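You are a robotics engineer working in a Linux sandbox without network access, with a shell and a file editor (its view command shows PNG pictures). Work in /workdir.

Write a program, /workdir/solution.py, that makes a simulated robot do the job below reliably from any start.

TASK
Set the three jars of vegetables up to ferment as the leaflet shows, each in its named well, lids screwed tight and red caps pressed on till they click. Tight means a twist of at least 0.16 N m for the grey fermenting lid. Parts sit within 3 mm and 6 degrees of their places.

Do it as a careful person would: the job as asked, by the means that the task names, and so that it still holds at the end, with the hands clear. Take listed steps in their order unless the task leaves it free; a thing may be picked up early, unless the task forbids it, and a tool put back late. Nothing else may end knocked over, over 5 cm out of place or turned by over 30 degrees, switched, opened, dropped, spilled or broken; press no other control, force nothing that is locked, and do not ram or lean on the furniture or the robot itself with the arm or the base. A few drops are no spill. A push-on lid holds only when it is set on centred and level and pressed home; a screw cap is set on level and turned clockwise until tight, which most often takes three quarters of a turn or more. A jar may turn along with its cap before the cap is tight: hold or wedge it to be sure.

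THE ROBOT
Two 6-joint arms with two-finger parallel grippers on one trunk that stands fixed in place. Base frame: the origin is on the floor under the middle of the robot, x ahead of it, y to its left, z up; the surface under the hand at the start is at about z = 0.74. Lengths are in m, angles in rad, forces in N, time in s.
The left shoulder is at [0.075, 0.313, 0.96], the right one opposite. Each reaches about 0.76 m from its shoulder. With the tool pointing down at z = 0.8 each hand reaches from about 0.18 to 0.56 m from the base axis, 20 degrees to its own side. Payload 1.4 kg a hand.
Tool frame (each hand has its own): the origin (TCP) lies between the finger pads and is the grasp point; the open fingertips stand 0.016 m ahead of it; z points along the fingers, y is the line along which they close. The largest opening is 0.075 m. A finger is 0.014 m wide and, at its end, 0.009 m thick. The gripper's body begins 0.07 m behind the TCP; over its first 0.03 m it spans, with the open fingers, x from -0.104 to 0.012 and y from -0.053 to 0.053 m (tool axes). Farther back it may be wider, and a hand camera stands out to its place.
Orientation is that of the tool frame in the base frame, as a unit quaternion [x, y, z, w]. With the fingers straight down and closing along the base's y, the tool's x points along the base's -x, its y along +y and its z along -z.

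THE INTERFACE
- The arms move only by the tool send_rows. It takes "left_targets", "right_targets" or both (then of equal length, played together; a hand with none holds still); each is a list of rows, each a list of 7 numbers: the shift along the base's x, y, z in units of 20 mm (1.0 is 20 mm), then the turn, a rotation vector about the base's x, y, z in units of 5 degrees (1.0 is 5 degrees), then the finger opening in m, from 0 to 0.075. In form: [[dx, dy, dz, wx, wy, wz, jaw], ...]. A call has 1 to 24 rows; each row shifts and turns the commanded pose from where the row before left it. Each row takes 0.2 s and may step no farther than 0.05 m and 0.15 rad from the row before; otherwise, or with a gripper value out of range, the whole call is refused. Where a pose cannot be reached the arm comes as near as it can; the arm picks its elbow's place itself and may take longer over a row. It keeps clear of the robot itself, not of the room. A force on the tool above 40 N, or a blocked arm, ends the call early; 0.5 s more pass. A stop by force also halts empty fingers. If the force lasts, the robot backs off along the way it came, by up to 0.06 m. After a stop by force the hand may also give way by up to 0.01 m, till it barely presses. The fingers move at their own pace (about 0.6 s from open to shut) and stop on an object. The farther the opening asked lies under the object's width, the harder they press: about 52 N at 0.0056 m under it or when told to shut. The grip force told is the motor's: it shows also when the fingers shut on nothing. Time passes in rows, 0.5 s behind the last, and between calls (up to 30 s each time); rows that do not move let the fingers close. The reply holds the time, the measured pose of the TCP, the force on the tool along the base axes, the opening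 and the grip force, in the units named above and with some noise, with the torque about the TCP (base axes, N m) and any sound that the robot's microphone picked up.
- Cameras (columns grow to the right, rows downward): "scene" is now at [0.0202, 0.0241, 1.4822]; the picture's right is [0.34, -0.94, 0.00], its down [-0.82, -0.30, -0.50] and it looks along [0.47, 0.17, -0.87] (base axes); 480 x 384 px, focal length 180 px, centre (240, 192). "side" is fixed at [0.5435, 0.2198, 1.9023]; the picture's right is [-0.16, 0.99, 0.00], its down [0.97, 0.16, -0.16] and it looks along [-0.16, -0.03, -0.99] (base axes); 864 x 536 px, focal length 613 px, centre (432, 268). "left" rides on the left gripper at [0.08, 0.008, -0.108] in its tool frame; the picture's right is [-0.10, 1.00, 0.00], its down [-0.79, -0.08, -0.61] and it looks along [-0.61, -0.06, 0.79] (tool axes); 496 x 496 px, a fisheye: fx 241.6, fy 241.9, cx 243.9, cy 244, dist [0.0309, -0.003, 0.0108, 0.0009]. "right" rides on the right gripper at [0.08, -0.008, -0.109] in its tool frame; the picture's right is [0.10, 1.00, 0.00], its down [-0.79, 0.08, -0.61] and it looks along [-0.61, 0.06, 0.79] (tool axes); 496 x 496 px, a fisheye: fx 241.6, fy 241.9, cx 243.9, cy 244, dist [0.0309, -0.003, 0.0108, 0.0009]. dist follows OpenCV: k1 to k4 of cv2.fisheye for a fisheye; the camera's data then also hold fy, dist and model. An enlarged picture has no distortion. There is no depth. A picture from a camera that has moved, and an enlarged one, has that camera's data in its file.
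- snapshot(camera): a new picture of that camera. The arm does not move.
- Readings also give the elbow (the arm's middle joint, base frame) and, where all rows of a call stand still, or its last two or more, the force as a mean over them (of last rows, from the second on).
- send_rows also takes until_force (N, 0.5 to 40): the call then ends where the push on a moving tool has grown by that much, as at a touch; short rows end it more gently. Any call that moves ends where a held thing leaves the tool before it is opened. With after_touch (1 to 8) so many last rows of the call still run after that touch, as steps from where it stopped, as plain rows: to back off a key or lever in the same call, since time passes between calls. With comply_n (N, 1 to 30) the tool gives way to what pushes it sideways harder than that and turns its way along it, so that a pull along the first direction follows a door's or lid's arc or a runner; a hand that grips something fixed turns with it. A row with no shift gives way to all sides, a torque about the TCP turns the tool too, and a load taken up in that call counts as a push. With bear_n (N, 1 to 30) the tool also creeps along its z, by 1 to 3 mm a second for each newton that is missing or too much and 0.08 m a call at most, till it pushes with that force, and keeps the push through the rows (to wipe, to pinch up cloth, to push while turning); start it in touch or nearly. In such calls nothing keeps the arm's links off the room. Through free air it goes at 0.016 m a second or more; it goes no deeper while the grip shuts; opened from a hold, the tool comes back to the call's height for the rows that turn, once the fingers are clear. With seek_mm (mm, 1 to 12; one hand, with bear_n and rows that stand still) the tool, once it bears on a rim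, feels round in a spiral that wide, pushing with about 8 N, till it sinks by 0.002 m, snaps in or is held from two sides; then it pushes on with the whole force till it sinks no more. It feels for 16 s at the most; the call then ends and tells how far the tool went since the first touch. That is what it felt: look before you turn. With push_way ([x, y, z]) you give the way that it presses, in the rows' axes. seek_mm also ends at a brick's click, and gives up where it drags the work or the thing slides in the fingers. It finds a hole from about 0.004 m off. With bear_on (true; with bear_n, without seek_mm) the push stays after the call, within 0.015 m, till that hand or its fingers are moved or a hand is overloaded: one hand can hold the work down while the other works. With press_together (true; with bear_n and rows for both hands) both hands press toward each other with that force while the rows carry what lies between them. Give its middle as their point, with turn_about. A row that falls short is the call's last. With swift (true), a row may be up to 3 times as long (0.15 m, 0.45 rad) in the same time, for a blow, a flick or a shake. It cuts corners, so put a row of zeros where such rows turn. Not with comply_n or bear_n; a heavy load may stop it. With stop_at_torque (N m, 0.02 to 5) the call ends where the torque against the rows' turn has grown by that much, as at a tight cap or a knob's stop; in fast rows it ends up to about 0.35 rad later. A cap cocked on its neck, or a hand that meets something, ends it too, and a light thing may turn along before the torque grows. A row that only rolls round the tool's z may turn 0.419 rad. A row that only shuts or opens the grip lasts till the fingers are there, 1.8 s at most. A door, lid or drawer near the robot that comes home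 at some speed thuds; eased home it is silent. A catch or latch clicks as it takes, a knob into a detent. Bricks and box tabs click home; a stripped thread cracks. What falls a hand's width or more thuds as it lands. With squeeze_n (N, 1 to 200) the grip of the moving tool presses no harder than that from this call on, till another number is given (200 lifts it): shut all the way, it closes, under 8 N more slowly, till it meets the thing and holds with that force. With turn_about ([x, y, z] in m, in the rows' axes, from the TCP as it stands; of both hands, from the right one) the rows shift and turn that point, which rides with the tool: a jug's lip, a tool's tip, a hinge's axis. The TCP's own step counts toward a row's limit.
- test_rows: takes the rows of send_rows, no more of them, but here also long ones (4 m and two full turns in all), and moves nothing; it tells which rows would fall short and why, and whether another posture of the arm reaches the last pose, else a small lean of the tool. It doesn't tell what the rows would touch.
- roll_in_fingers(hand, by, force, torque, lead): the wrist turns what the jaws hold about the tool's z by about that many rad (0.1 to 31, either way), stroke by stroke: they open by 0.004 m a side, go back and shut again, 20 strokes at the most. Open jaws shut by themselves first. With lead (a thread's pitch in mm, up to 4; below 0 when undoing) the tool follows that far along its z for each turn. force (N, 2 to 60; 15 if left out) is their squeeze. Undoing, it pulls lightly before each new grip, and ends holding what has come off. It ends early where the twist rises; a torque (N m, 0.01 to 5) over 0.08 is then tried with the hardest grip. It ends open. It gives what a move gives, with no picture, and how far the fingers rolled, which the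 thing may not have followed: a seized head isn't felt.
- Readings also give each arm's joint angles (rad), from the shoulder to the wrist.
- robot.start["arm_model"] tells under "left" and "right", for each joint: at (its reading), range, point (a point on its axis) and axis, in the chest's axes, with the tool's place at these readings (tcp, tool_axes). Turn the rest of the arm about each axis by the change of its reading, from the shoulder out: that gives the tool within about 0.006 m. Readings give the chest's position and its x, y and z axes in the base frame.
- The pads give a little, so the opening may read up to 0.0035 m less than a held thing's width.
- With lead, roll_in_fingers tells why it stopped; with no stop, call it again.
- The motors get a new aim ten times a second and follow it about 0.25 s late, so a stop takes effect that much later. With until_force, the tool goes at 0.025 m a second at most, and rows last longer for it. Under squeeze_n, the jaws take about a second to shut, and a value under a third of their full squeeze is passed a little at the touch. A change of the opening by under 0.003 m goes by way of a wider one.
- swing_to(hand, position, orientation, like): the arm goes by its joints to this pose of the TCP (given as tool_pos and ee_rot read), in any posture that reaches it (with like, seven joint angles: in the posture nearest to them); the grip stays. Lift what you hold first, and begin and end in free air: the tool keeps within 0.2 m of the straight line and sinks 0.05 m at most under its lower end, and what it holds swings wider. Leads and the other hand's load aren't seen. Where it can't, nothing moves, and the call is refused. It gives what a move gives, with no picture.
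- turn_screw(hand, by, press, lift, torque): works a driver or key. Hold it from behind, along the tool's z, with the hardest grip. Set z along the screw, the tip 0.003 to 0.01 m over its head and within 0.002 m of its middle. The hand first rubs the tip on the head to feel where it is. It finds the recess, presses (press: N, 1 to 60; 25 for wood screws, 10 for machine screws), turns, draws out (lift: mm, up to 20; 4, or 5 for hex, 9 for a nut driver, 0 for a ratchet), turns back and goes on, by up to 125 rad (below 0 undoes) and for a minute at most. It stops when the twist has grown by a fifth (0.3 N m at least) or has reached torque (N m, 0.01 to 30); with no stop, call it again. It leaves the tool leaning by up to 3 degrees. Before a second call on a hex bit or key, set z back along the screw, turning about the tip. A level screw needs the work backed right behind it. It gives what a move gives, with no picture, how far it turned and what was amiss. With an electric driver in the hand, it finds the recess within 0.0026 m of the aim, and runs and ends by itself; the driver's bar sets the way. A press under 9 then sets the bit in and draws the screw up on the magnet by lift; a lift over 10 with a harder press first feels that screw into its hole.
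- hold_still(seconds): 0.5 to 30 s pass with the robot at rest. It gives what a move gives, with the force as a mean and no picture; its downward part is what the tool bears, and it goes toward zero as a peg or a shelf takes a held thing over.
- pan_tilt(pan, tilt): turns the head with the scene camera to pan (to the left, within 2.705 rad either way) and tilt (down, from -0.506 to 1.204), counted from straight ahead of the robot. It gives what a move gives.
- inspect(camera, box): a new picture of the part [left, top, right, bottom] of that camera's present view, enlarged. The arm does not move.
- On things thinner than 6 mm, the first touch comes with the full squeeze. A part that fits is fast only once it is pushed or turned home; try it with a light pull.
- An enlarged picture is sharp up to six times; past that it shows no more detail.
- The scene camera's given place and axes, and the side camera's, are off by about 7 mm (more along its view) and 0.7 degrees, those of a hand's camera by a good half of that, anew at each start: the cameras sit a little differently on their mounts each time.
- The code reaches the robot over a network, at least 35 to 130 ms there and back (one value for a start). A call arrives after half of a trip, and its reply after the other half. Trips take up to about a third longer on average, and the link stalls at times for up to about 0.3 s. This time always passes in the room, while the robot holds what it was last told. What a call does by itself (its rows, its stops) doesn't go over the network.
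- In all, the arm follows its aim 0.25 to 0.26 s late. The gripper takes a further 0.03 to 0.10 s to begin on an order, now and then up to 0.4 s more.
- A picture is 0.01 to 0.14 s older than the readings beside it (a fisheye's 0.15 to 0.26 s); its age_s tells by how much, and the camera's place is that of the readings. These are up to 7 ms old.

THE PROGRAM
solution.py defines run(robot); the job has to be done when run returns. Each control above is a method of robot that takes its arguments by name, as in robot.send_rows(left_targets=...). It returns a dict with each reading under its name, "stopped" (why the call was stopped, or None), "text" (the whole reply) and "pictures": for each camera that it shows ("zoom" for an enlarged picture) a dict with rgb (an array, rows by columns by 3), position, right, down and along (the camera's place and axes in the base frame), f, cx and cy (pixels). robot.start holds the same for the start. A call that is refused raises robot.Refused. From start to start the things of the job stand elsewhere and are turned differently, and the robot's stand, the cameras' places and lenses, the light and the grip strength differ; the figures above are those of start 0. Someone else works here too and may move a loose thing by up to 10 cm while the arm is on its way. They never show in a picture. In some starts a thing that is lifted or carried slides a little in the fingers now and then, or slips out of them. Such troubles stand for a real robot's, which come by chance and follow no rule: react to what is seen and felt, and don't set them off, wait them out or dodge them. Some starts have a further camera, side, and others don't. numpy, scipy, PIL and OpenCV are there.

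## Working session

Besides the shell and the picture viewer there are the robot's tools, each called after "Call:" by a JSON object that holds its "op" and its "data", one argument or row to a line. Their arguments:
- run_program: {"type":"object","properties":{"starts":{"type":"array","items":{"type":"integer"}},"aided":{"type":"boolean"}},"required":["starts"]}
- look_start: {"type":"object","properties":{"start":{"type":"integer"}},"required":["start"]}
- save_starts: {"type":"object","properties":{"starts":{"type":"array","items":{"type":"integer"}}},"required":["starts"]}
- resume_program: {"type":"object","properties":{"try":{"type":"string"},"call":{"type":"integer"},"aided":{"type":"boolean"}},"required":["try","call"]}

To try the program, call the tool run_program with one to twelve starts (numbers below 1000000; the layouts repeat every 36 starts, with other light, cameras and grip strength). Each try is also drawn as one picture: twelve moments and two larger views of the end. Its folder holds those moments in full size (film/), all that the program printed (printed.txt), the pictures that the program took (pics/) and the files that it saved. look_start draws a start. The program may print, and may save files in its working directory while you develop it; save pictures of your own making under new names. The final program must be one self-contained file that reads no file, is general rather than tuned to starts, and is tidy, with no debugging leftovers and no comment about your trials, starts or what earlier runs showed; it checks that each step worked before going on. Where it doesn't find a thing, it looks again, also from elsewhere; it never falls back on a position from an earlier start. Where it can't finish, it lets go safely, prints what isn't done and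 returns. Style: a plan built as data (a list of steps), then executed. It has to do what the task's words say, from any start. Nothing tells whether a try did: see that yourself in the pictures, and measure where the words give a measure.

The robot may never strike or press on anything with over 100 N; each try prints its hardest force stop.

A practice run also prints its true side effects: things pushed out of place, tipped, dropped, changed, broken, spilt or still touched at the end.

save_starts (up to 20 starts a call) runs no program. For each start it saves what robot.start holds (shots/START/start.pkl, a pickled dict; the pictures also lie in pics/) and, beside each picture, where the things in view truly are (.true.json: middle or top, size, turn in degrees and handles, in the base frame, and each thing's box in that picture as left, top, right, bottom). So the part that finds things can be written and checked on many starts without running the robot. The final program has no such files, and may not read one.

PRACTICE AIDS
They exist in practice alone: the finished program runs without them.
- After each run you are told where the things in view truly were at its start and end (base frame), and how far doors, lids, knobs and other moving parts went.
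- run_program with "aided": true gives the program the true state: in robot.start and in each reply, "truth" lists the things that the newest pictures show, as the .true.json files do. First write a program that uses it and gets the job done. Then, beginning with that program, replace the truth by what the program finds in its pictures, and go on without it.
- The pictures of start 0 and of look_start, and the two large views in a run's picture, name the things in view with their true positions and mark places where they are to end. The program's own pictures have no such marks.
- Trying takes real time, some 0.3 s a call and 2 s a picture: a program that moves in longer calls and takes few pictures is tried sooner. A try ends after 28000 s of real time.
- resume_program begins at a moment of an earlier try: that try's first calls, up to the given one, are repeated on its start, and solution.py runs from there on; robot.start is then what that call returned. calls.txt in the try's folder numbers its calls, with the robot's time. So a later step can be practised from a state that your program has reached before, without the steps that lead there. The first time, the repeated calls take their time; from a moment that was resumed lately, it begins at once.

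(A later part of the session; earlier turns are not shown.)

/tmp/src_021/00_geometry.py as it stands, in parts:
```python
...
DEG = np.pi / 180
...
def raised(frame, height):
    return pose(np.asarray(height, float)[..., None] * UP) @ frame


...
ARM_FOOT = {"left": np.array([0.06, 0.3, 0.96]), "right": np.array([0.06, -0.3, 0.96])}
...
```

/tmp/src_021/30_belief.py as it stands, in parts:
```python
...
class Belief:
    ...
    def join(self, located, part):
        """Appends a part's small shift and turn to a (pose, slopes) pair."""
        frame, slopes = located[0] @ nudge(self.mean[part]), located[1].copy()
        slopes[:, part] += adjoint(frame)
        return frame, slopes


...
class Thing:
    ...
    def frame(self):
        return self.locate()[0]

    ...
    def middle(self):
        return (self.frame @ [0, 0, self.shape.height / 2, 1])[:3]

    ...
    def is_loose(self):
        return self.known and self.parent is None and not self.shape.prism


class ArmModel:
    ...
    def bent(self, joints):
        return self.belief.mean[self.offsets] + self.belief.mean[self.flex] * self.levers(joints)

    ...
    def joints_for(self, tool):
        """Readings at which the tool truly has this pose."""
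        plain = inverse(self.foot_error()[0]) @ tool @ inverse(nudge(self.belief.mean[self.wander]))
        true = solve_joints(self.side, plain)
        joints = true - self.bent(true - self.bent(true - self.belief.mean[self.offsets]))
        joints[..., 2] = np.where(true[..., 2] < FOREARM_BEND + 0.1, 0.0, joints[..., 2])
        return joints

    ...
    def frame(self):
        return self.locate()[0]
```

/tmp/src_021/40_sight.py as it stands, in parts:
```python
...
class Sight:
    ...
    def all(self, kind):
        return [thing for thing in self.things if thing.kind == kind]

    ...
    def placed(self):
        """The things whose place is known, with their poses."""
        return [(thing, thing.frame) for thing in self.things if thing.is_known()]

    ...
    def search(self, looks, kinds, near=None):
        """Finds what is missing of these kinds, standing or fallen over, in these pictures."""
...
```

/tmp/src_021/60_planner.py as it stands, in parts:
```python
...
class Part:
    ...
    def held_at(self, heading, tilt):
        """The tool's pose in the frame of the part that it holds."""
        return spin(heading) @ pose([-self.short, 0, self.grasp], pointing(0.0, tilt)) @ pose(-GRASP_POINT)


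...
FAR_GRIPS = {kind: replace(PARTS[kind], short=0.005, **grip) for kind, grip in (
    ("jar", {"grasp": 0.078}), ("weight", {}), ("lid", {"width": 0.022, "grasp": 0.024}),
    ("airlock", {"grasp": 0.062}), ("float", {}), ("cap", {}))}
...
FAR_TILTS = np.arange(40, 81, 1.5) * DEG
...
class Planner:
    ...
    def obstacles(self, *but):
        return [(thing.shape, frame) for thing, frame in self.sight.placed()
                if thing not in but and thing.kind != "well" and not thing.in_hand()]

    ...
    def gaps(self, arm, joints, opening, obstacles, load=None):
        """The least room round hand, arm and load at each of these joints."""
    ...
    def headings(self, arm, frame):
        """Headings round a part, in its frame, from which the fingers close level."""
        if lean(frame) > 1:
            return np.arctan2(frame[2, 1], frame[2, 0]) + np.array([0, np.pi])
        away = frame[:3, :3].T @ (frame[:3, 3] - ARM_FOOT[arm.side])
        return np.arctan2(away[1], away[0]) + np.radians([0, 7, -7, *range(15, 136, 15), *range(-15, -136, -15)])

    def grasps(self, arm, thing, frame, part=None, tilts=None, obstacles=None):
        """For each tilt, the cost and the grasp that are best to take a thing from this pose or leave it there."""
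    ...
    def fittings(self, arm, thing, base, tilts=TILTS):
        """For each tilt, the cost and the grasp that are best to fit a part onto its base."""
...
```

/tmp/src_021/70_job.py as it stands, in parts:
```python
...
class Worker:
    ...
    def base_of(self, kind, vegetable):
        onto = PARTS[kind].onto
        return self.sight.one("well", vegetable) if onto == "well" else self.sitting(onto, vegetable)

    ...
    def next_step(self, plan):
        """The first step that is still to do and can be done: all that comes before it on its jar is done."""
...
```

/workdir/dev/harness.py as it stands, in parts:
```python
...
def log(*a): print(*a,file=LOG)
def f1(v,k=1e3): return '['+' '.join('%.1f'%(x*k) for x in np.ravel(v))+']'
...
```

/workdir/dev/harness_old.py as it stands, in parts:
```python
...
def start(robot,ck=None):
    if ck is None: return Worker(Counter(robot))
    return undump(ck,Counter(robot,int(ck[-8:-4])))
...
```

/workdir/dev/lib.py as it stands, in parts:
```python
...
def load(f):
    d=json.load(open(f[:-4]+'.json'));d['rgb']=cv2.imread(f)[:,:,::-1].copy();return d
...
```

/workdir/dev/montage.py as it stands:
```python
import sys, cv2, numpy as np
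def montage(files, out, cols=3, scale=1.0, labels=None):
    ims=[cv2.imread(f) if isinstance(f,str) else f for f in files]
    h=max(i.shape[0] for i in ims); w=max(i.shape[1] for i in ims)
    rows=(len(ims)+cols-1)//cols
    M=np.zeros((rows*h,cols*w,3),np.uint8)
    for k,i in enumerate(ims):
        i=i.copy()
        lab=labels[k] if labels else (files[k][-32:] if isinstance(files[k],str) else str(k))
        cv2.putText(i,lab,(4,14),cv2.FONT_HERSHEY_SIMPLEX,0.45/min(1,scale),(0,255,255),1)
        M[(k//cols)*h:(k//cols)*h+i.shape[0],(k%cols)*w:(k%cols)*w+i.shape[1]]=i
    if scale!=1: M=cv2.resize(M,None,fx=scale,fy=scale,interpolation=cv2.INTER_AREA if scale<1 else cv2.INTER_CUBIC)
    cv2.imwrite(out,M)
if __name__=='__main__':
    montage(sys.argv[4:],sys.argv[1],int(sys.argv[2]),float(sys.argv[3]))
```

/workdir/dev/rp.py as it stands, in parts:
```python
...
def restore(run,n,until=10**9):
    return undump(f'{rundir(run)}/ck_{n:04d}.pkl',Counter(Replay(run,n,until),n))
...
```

```bash
cd /workdir/dev; python - <<'EOF'
import pickle
s=pickle.load(open('/workdir/runs/021_start1/start.pkl','rb'))
m=s['arm_model']['left']
for k,v in m.items():
    if isinstance(v,list) and isinstance(v[0],dict):
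        for j in v: print(j)
    else: print(k,v)
EOF
grep -h "out of reach" /workdir/runs/021_start*/log.txt | cut -c1-260 | awk '{$2="";print}' | sort | uniq -c | sort -rn | head -5; cat f1.py; python f1.py 020 021 | tail -32
```

```text
at [-0.81489, 0.06388, 0.0, 1.83102, 1.24442, 1.57743, -0.80634]
range [[-2.58309, 3.01942], [-1.53589, 2.05949], [0.0, 0.0], [0.03491, 3.05433], [-1.53589, 1.53589], [0.03491, 3.10669], [-2.05949, 2.05949]]
point [[0.06, 0.3, -0.0409], [0.0737, 0.3145, 0.0], [0.0737, 0.3145, 0.0], [0.0853, 0.3268, 0.2635], [0.2577, 0.5097, 0.2423], [0.2849, 0.5386, 0.1684], [0.2577, 0.5101, 0.133]]
axis [[0.0, 0.0, -1.0], [-0.7277, 0.6859, 0.0], [0.0, 0.0, 0.0], [-0.7277, 0.6859, 0.0], [-0.7277, 0.6859, 0.0], [0.6859, 0.7277, 0.0023], [0.0033, -0.0062, 1.0]]
slides [False, False, False, False, False, False, False]
tcp [0.2133, 0.5105, 0.0022]
tool_axes [[-1.0, -0.0086, 0.0032], [-0.0085, 0.9999, 0.0062], [-0.0033, 0.0062, -1.0]]
      2 TEXT  left hand out of reach, approached as far as the arm can: row 4 (row 4: joint 6 at its end (1 is at the shoulder); short by 0.002 m and 0.052 rad)
      1 TEXT  left hand out of reach, approached as far as the arm can: row 5 (row 5: joint 6 at its end (1 is at the shoulder); short by 0.001 m and 0.087 rad)
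      1 TEXT  left hand out of reach, approached as far as the arm can: row 24 (row 24: joint 6 at its end (1 is at the shoulder); short by 0.015 m and 0.105 rad)
      1 TEXT  left hand out of reach, approached as far as the arm can: row 2 (row 2: joint 6 at its end (1 is at the shoulder); short by 0.019 m and 0.017 rad)
      1 TEXT  left hand out of reach, approached as far as the arm can: row 2 (row 2: joint 4 at its end (1 is at the shoulder); short by 0.003 m and 0.052 rad)
from rp import *
import sys,re
rows=[]
for run in sorted(g for a in sys.argv[1:] for g in glob.glob(f'/workdir/runs/{a}_start*')):
    R=replies(run);L=open(run+'/log.txt').read().split('\n')
    for i,l in enumerate(L):
        m=re.match(r'  grip (\d+) \(0.029,\) -> (\S+) f (\S+)',l)
        if not m: continue
        n=int(m[1]);side='left' if 'left_targets' in R[n][1] else 'right';d=R[n][2];T=pose(d[side+'_tool_pos'],Rotation.from_quat(d[side+'_ee_rot']).as_matrix());tl,h=tilt_and_heading(T)
        def rel(n):
            t=R[n][2]['truth'];g=lambda k:min((x for x in t if x['name'].endswith(k)),key=lambda x:norm(np.array(x['centre'])-T[:3,3]),default=None)
            f,a=g('float'),g('airlock')
            if not(f and a):return None
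            v=np.array(f['centre'])-a['centre'];return np.r_[spin(-h)[:3,:3]@v*1e3,f['tilt']] if norm(v[:2])<.01 else None
        a,b=rel(n-1),rel(n+2)
        if a is not None and b is not None:
            rows.append(np.r_[a,b]);print(run[-11:],n,side[0],'tilt %3.0f head %4.0f'%(tl/DEG,h/DEG),'before',f1(a,1),'after',f1(b,1),'f',m[3],'ndrv',sum(x.startswith('  drv') for x in L[i-7:i]))
rows=np.array(rows);print(rows.mean(0).round(1),rows.std(0).round(1),(rows[:,4:6]-rows[:,:2]).mean(0),(rows[:,4:6]-rows[:,:2]).std(0))
/020_start0 462 l tilt   9 head    5 before [-1.1 -0.9 33.0 2.0] after [-1.1 -0.9 6.0 0.0] f 0.5 ndrv 4
/020_start0 509 l tilt  16 head  -15 before [-1.0 -0.3 33.0 1.0] after [-0.5 -2.2 6.0 2.0] f 0.0 ndrv 5
/020_start0 533 r tilt  27 head   55 before [-3.0 -0.9 32.0 0.0] after [-3.0 -0.9 6.0 1.0] f 0.0 ndrv 5
/020_start2 460 l tilt  11 head    1 before [-1.0 0.0 31.0 1.0] after [0.0 0.0 6.0 0.0] f 0.1 ndrv 4
/020_start2 485 l tilt  10 head  -20 before [0.0 0.0 32.0 1.0] after [0.0 0.0 6.0 0.0] f 0.1 ndrv 5
021_start12 490 l tilt  18 head   -4 before [0.0 0.0 32.0 1.0] after [1.0 0.1 6.0 0.0] f 0.0 ndrv 6
021_start12 522 l tilt  43 head  -19 before [3.2 0.0 35.0 1.0] after [3.2 0.0 6.0 1.0] f 6.0 ndrv 7
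021_start12 679 r tilt  36 head   49 before [-0.7 0.8 33.0 0.0] after [-0.7 0.8 6.0 0.0] f 0.0 ndrv 5
021_start15 507 l tilt  13 head    6 before [-1.0 0.1 32.0 1.0] after [0.0 0.0 6.0 0.0] f 0.0 ndrv 5
021_start15 552 l tilt  13 head  -10 before [0.0 0.0 32.0 1.0] after [0.0 0.0 6.0 0.0] f 0.1 ndrv 3
/021_start3 468 l tilt  19 head  -16 before [0.0 0.0 32.0 1.0] after [0.0 0.0 6.0 0.0] f 0.2 ndrv 3
/021_start3 500 r tilt  26 head   60 before [-1.4 0.4 33.0 0.0] after [-1.4 0.4 6.0 0.0] f 0.1 ndrv 6
/021_start3 536 r tilt  15 head   53 before [-1.4 0.2 32.0 1.0] after [0.0 0.0 6.0 0.0] f 0.0 ndrv 3
/021_start5 557 l tilt  14 head   -6 before [-1.1 0.9 32.0 0.0] after [-1.1 0.9 6.0 0.0] f 0.1 ndrv 6
/021_start5 582 l tilt  20 head  -17 before [-1.3 0.7 32.0 1.0] after [-1.3 0.7 6.0 0.0] f 0.1 ndrv 5
/021_start5 608 r tilt  31 head   51 before [-0.9 -2.0 34.0 1.0] after [-0.9 -2.0 6.0 0.0] f 0.8 ndrv 6
/021_start6 578 l tilt  24 head    0 before [-2.0 0.0 33.0 0.0] after [-2.0 0.0 6.0 0.0] f 0.1 ndrv 6
/021_start6 601 l tilt  29 head  -14 before [-1.0 -0.2 33.0 1.0] after [0.2 -1.0 6.0 0.0] f 0.1 ndrv 5
/021_start7 517 l tilt  33 head  -15 before [-0.5 1.9 36.0 2.0] after [-0.7 -1.2 6.0 0.0] f 0.3 ndrv 7
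/021_start7 545 l tilt  43 head  -29 before [-0.5 0.9 32.0 0.0] after [-0.5 0.9 6.0 0.0] f 0.2 ndrv 6
/021_start7 574 r tilt  24 head   43 before [-1.4 -0.0 33.0 1.0] after [-1.4 -0.0 6.0 0.0] f 0.1 ndrv 6
/021_start9 770 l tilt  23 head  -14 before [-1.0 -0.2 32.0 0.0] after [-0.7 -1.2 6.0 0.0] f 0.1 ndrv 5
[-0.8  0.1 32.7  0.8 -0.5 -0.3  6.   0.2] [1.1 0.7 1.1 0.6 1.2 0.8 0.  0.5] [ 0.2791 -0.3205] [0.4797 0.7676]
```

```bash
cd /workdir/dev; python sm.py 021 | grep -A12 "start15\|start12" | cut -c1-220 | head -30; grep -n -B22 -m1 "left the tool" /workdir/runs/021_start12/log.txt | cut -c1-200
```

```text
== 021_start12
      LOSE lid [780.1 368.3 753.6]
   lid carrot  try 0 call 294 | Trouble('the lid is not between the fingers') at ['fit:1987', 'fetch:1975', 'pick:1802']
      TEXT 523 stopped in row 4 (left hand): the held thing left the tool; the commanded pose is now the measured one
   float beet  try 0 call 492 | Hindered('the left arm was stopped: stopped in row 4 (left hand): the held thing left the tool; the commanded pose is now the measured one') at ['fit:2005', 'rise:1257', 'glide:1250', 'dri
   float beet  try 1 call 534 | Hindered('the left arm did not get where it should') at ['fit:1987', 'fetch:1975', 'pick:1799', 'glide:1250', 'drive:1220']
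   float beet  try 2 call 549 | Hindered('the left arm did not get where it should') at ['fit:1987', 'fetch:1975', 'pick:1799', 'glide:1250', 'drive:1220']
   float beet  try 3 call 565 | Hindered('the left arm did not get where it should') at ['fit:1987', 'fetch:1975', 'pick:1799', 'glide:1250', 'drive:1220']
   float beet  try 4 call 580 | Hindered('the left arm did not get where it should') at ['fit:1987', 'fetch:1975', 'pick:1803', 'settle:1269', 'glide:1250', 'drive:1220']
   float beet  try 5 call 598 | Hindered('the fingers shut to 0.0320 m on the float') at ['fit:1987', 'fetch:1975', 'pick:1804', 'take_up:1813']
   float beet  try 6 call 616 | Hindered('the fingers shut to 0.0324 m on the float') at ['fit:1987', 'fetch:1975', 'pick:1804', 'take_up:1813']
   float beet  try 7 call 637 | Hindered('the fingers shut to 0.0325 m on the float') at ['fit:1987', 'fetch:1975', 'pick:1804', 'take_up:1813']
   END beet float est[-0.1 -2.4 -0.4] true[0.0 -2.0 6.0] t0
--
== 021_start15
   airlock beet  try 0 call 353 | Trouble('a airlock is not where it was') at ['fit:1987', 'fetch:1975', 'pick:1795', 'check_loose:1744']
   airlock carrot  try 0 call 418 | Trouble('no airlock is within reach') at ['fit:1987', 'fetch:1979']
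   airlock carrot  try 1 call 428 | Trouble('no airlock is within reach') at ['fit:1987', 'fetch:1979']
   airlock carrot  try 2 call 436 | Trouble('no airlock is within reach') at ['fit:1987', 'fetch:1979']
   airlock carrot  try 3 call 444 | Trouble('no airlock is within reach') at ['fit:1987', 'fetch:1979']
   airlock carrot  try 4 call 452 | Trouble('no airlock is within reach') at ['fit:1987', 'fetch:1979']
   airlock carrot  try 5 call 460 | Trouble('no airlock is within reach') at ['fit:1987', 'fetch:1979']
   airlock carrot  try 6 call 468 | Trouble('no airlock is within reach') at ['fit:1987', 'fetch:1979']
   airlock carrot  try 7 call 476 | Trouble('no airlock is within reach') at ['fit:1987', 'fetch:1979']
   UNDONE ['airlock for the carrot', 'float for the carrot', 'cap for the carrot'] calls 609 cpu 252 wall 2175
533-  drv 500 l n2 at[419.0 -236.2 772.2] miss[-1.1 1.2 -2.2] F[2.2 -4.6 -1.7] Tz -0.01 w 40.7  
534-  drv 501 l n1 at[419.3 -235.6 771.0] miss[-0.6 1.7 -3.4] F[2.7 -4.0 -1.0] Tz -0.02 w 40.7  
535-  grip 502 (0.0,) -> 19.6 f 53.8 moved[1.9 -2.8 4.6]
536-  drv 503 l n4 at[422.9 -239.8 800.8] miss[1.5 -1.3 0.2] F[3.6 -5.2 -1.2] Tz -0.01 w 19.6  
537-  drv 505 l n29 at[384.8 180.6 982.3] miss[-3.5 1.3 -2.3] F[1.9 -1.4 0.0] Tz 0.00 w 19.6  
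538-  look 506 sta:0.89 flo:0.72[5.1 -1.5 3.6] flo:0.92 lid:0.74 lid:0.64 cap:0.99 wel:0.85 air:0.85 air:0.70 air:0.61 
539-  look 507 air:0.89[-0.2 0.0 0.1] flo:0.94[-1.6 0.6 0.7]  air-true[-4.3 -6.3 0.8] lean 0.1/0 flo*-true[-2.9 -6.6 0.4] lean 1.3/1
540-  drv 508 l n5 at[387.1 180.0 961.1] miss[2.7 0.3 1.5] F[-0.5 1.4 1.8] Tz -0.07 w 19.6  
541-  look 509 air:0.85[-0.3 -0.6 -0.3] flo:0.91[-0.3 0.1 0.1]  air-true[-4.3 -6.3 0.8] lean 0.1/0 flo*-true[-2.6 -7.1 -0.4] lean 0.6/1
542-  drv 510 l n1 at[384.2 179.0 959.8] miss[-0.3 -0.4 0.2] F[2.4 0.4 1.3] Tz 0.00 w 19.6  
543-  drv 511 l n3 at[385.4 179.9 948.4] miss[-0.1 0.9 -0.7] F[-2.2 0.1 -0.4] Tz 0.00 w 19.6 p0  foot 916.1 true 395 184 931 147 3
544-  drv 512 l n9 at[388.1 178.0 941.6] miss[3.6 -1.6 4.3] F[0.5 0.5 2.6] Tz -0.03 w 19.6 p0  foot 909.8 true 399 181 925 147 1
545-  look 513 air:0.82[-0.1 0.3 1.6] flo:0.90[-0.7 0.4 0.3]  air-true[-5.3 -5.8 1.3] lean 2.1/4 flo*-true[-3.6 -6.2 0.3] lean 0.7/1
546-  drv 514 l n5 at[390.7 176.7 940.7] miss[3.6 -1.4 1.7] F[-2.2 0.2 0.0] Tz -0.02 w 19.6  
547-  drv 515 l n2 at[388.8 177.6 941.1] miss[1.8 -0.4 2.1] F[2.0 -0.1 1.8] Tz 0.01 w 19.6  
548-  drv 516 l n1 at[388.7 177.6 941.0] miss[1.8 -0.4 2.0] F[1.6 -0.8 2.5] Tz 0.01 w 19.6  
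549-  drv 517 l n1 at[389.1 177.2 940.7] miss[2.1 -0.9 1.7] F[1.4 -0.6 0.8] Tz 0.04 w 19.6  
550-  drv 518 l n3 at[390.0 178.3 940.4] miss[2.9 0.4 1.3] F[-1.4 1.1 1.1] Tz 0.01 w 19.6  
551-  drv 519 l n1 at[389.0 176.9 941.0] miss[2.0 -1.2 1.9] F[2.8 -0.4 2.4] Tz -0.01 w 19.6  
552-  drv 520 l n1 at[389.3 177.9 940.6] miss[2.4 -0.1 1.6] F[1.4 -0.4 3.5] Tz 0.02 w 19.6  
553-  drv 521 l n1 at[388.5 177.9 940.7] miss[1.6 -0.3 1.7] F[2.1 -0.5 2.2] Tz -0.03 w 19.6  
554-  grip 522 (0.029,) -> 29.5 f 6.0 moved[-0.3 -0.5 -0.1]
555:   TEXT 523 stopped in row 4 (left hand): the held thing left the tool; the commanded pose is now the measured one
```

```bash
cd /workdir/dev; cat > t1.py <<'EOF'
from rp import *
W,plan=restore('021_start15',418);P=W.planner;S=W.sight
st=W.next_step(plan);print(st);base=W.base_of(st.kind,st.vegetable);t=[t for t in S.all('airlock') if t.is_loose()][0]
print('airlock',f1(t.middle),'base',f1(base.middle),'true',[x['centre'] for x in W.robot.robot.R[417][2]['truth'] if 'airlock' in x['name']])
for o,F in S.placed():
    if norm(F[:2,3]-t.middle[:2])<.2 and o is not t: print('  near',o.kind,f1(F[:3,3]))
print('table',S.table)
for a in W.arms.values():
    print(a.side,'dist',norm((t.middle-ARM_FOOT[a.side])[:2]).round(3),'bent',f1(a.bent(np.array([0,1.3,.5,-.5,0,0])),1/DEG))
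    print(' fit',P.fittings(a,t,base)[0].round(1))
    print(' grasp',P.grasps(a,t,t.frame)[0].round(1))
    print(' far',P.grasps(a,t,t.frame,FAR_GRIPS['airlock'])[0].round(1))
a=W.arms['right'];part=FAR_GRIPS['airlock'];h=P.headings(a,t.frame)[0]
for tl in FAR_TILTS[::2]:
    j=a.joints_for(raised(t.frame@part.held_at(h,tl),np.linspace(0,part.hover,3)));print('%.0f'%(tl/DEG),j[0].round(2),j[2].round(2),f1(P.gaps(a,j,part.opening,P.obstacles(t))))
EOF
python t1.py
```

```text
airlock for the carrot
airlock [730.1 -179.4 757.1] base [419.0 154.7 856.4] true [[0.422, 0.256, 0.889], [0.585, -0.177, 0.755], [0.713, -0.17, 0.774], [0.639, -0.129, 0.755], [0.425, 0.356, 0.889], [0.398, 0.056, 0.755], [0.33, 0.242, 0.746]]
  near rack [580.5 -49.5 740.0]
  near float [639.4 -133.7 740.0]
  near float [586.1 -182.2 740.0]
table [[ 0.3041 -0.3175]
 [ 0.8478 -0.3133]
 [ 0.8388  0.8377]
 [ 0.2951  0.8334]]
left dist 0.824 bent [0.0 0.3 0.2 -0.6 -0.0 -1.9]
 fit [17.2 15.  12.9 11.   9.3  7.7  6.2  4.9  3.8  2.8  2.   1.3  0.9  0.3  0.1  0.   0.1  0.4  0.8  1.4  2.1  3.   4.   5.2  6.5  8.   9.7 11.5 13.6]
 grasp [inf inf inf inf inf inf inf inf inf inf inf inf inf inf inf inf inf inf inf inf inf inf inf inf inf inf inf inf inf]
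 far [inf inf inf inf inf inf inf inf inf inf inf inf inf inf inf inf inf inf inf inf inf inf inf inf inf inf inf inf]
right dist 0.681 bent [-0.6 -0.5 1.3 -1.8 0.9 1.9]
 fit [18.6 16.7 15.2 14.3  inf  inf  inf  inf  inf  inf  inf  inf  inf  inf  inf  inf  inf  inf  inf  3.3  2.4  3.   4.   5.2  6.5  8.   9.7 11.5 13.4]
 grasp [inf inf inf inf inf inf inf inf inf inf inf inf inf inf inf inf inf inf inf inf inf inf inf inf inf inf inf inf inf]
 far [inf inf inf inf inf inf inf inf inf inf inf inf inf inf inf inf inf inf inf inf inf inf inf inf inf inf inf inf]
40 [ 0.1   1.95  0.   -2.98  0.24  2.87] [ 0.1   1.91  0.   -2.94  0.24  2.87] [20.0 29.7 39.7]
43 [ 0.1   1.96  0.   -2.94  0.23  2.86] [ 0.1   1.92  0.   -2.9   0.23  2.86] [21.8 31.5 41.4]
46 [ 0.11  1.97  0.   -2.9   0.21  2.85] [ 0.1   1.93  0.   -2.86  0.21  2.85] [23.9 33.5 43.4]
49 [ 0.11  1.99  0.   -2.86  0.2   2.83] [ 0.11  1.95  0.   -2.82  0.2   2.83] [26.1 35.7 45.5]
52 [ 0.11  2.    0.   -2.82  0.19  2.82] [ 0.11  1.96  0.   -2.79  0.19  2.82] [28.5 38.1 47.8]
55 [ 0.11  2.01  0.   -2.79  0.17  2.81] [ 0.11  1.97  0.   -2.75  0.17  2.81] [24.1 33.6 43.3]
58 [ 0.12  2.03  0.   -2.75  0.16  2.8 ] [ 0.11  1.99  0.   -2.71  0.16  2.8 ] [17.8 27.2 36.9]
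61 [ 0.12  2.04  0.   -2.71  0.14  2.78] [ 0.12  2.    0.   -2.67  0.14  2.79] [11.6 21.1 30.7]
64 [ 0.12  2.05  0.   -2.67  0.13  2.77] [ 0.12  2.01  0.   -2.63  0.13  2.78] [5.6 15.0 24.6]
67 [ 0.13  2.06  0.   -2.63  0.11  2.76] [ 0.12  2.02  0.   -2.59  0.11  2.77] [-0.3 9.1 18.6]
70 [ 0.13  2.08  0.   -2.6   0.1   2.76] [ 0.13  2.04  0.   -2.56  0.1   2.76] [-6.0 3.3 12.8]
73 [ 0.13  2.09  0.   -2.56  0.08  2.75] [ 0.13  2.05  0.   -2.52  0.08  2.75] [-11.6 -2.4 7.2]
76 [ 0.14  2.1   0.   -2.52  0.06  2.74] [ 0.14  2.06  0.   -2.48  0.06  2.74] [-17.1 -7.9 1.7]
79 [ 0.14  2.11  0.   -2.48  0.04  2.73] [ 0.14  2.07  0.   -2.44  0.04  2.73] [-22.4 -13.2 -3.7]
```

```bash
cd /workdir/dev; cat > tw.py <<'EOF'
import glob,re,sys,numpy as np
for d in sorted(g for a in sys.argv[1:] for g in glob.glob(f'/workdir/runs/{a}_start*')):
    o=[];cur=None
    for l in open(d+'/log.txt'):
        if l.startswith('STEP'):
            cur=([],[]) if l.startswith('STEP lid') else None
            if cur: o.append(cur)
        m=re.search(r'Tz (\S+) w \S+ p(14|30)',l)
        if cur and m: cur[m[2]=='30'].append(float(m[1]))
    print(d[-11:],' | '.join('%.2f: '%np.median(a or [0])+' '.join('%.0f'%(x*100) for x in b[-5:]) for a,b in o if a or b))
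EOF
python tw.py 020 021; ls /workdir/runs/021_start3; grep -il "N m" /workdir/runs/021_start3/*.txt
```

```text
/020_start0 0.08: 6 24 36 31 | 0.08: 6 19 38 42 | 0.07: 6 17 42 42
/020_start2 0.06: 3 22 45 33 | 0.06: 6 24 46 41 | 0.06: 4 8 32 46
/021_start1 -0.16:  | -0.27: 
021_start12 0.10: 4 19 39 35 | 0.06: 6 19 33 33 | 0.05: 6 23 40 38
021_start15 0.08: 9 25 37 46 | 0.07: 9 26 39 38 | 0.08: 9 22 41 37
/021_start3 0.08: 4 18 39 51 | 0.07: 3 21 44 34 | 0.07: 3 25 39 41
/021_start4 -0.25:  | -0.19:  | -0.29: 
/021_start5 0.06: 6 15 34 31 | 0.07: 6 22 43 42 | 0.06: 5 16 45 41
/021_start6 0.06: 5 21 41 36 | 0.07: 5 26 39 48 | -0.19:  | -0.25:  | -0.23: 
/021_start7 0.08: 6 19 38 36 | 0.06: 2 20 34 35 | 0.05: 3 16 36 44
/021_start8 
/021_start9 0.08: 8 17 35 40 | 0.07: 9 25 47 38 | 0.07: 
calls.txt
ck_0000.pkl
ck_0012.pkl
ck_0041.pkl
ck_0067.pkl
ck_0093.pkl
ck_0121.pkl
ck_0151.pkl
ck_0179.pkl
ck_0237.pkl
ck_0288.pkl
ck_0343.pkl
ck_0371.pkl
ck_0401.pkl
ck_0425.pkl
ck_0428.pkl
ck_0431.pkl
ck_0470.pkl
ck_0502.pkl
ck_0538.pkl
ck_0567.pkl
ck_0593.pkl
ck_0620.pkl
ck_0630.pkl
film
film.png
log.txt
ov
pics
printed.txt
replies.pkl
solution.py
start.pkl
```

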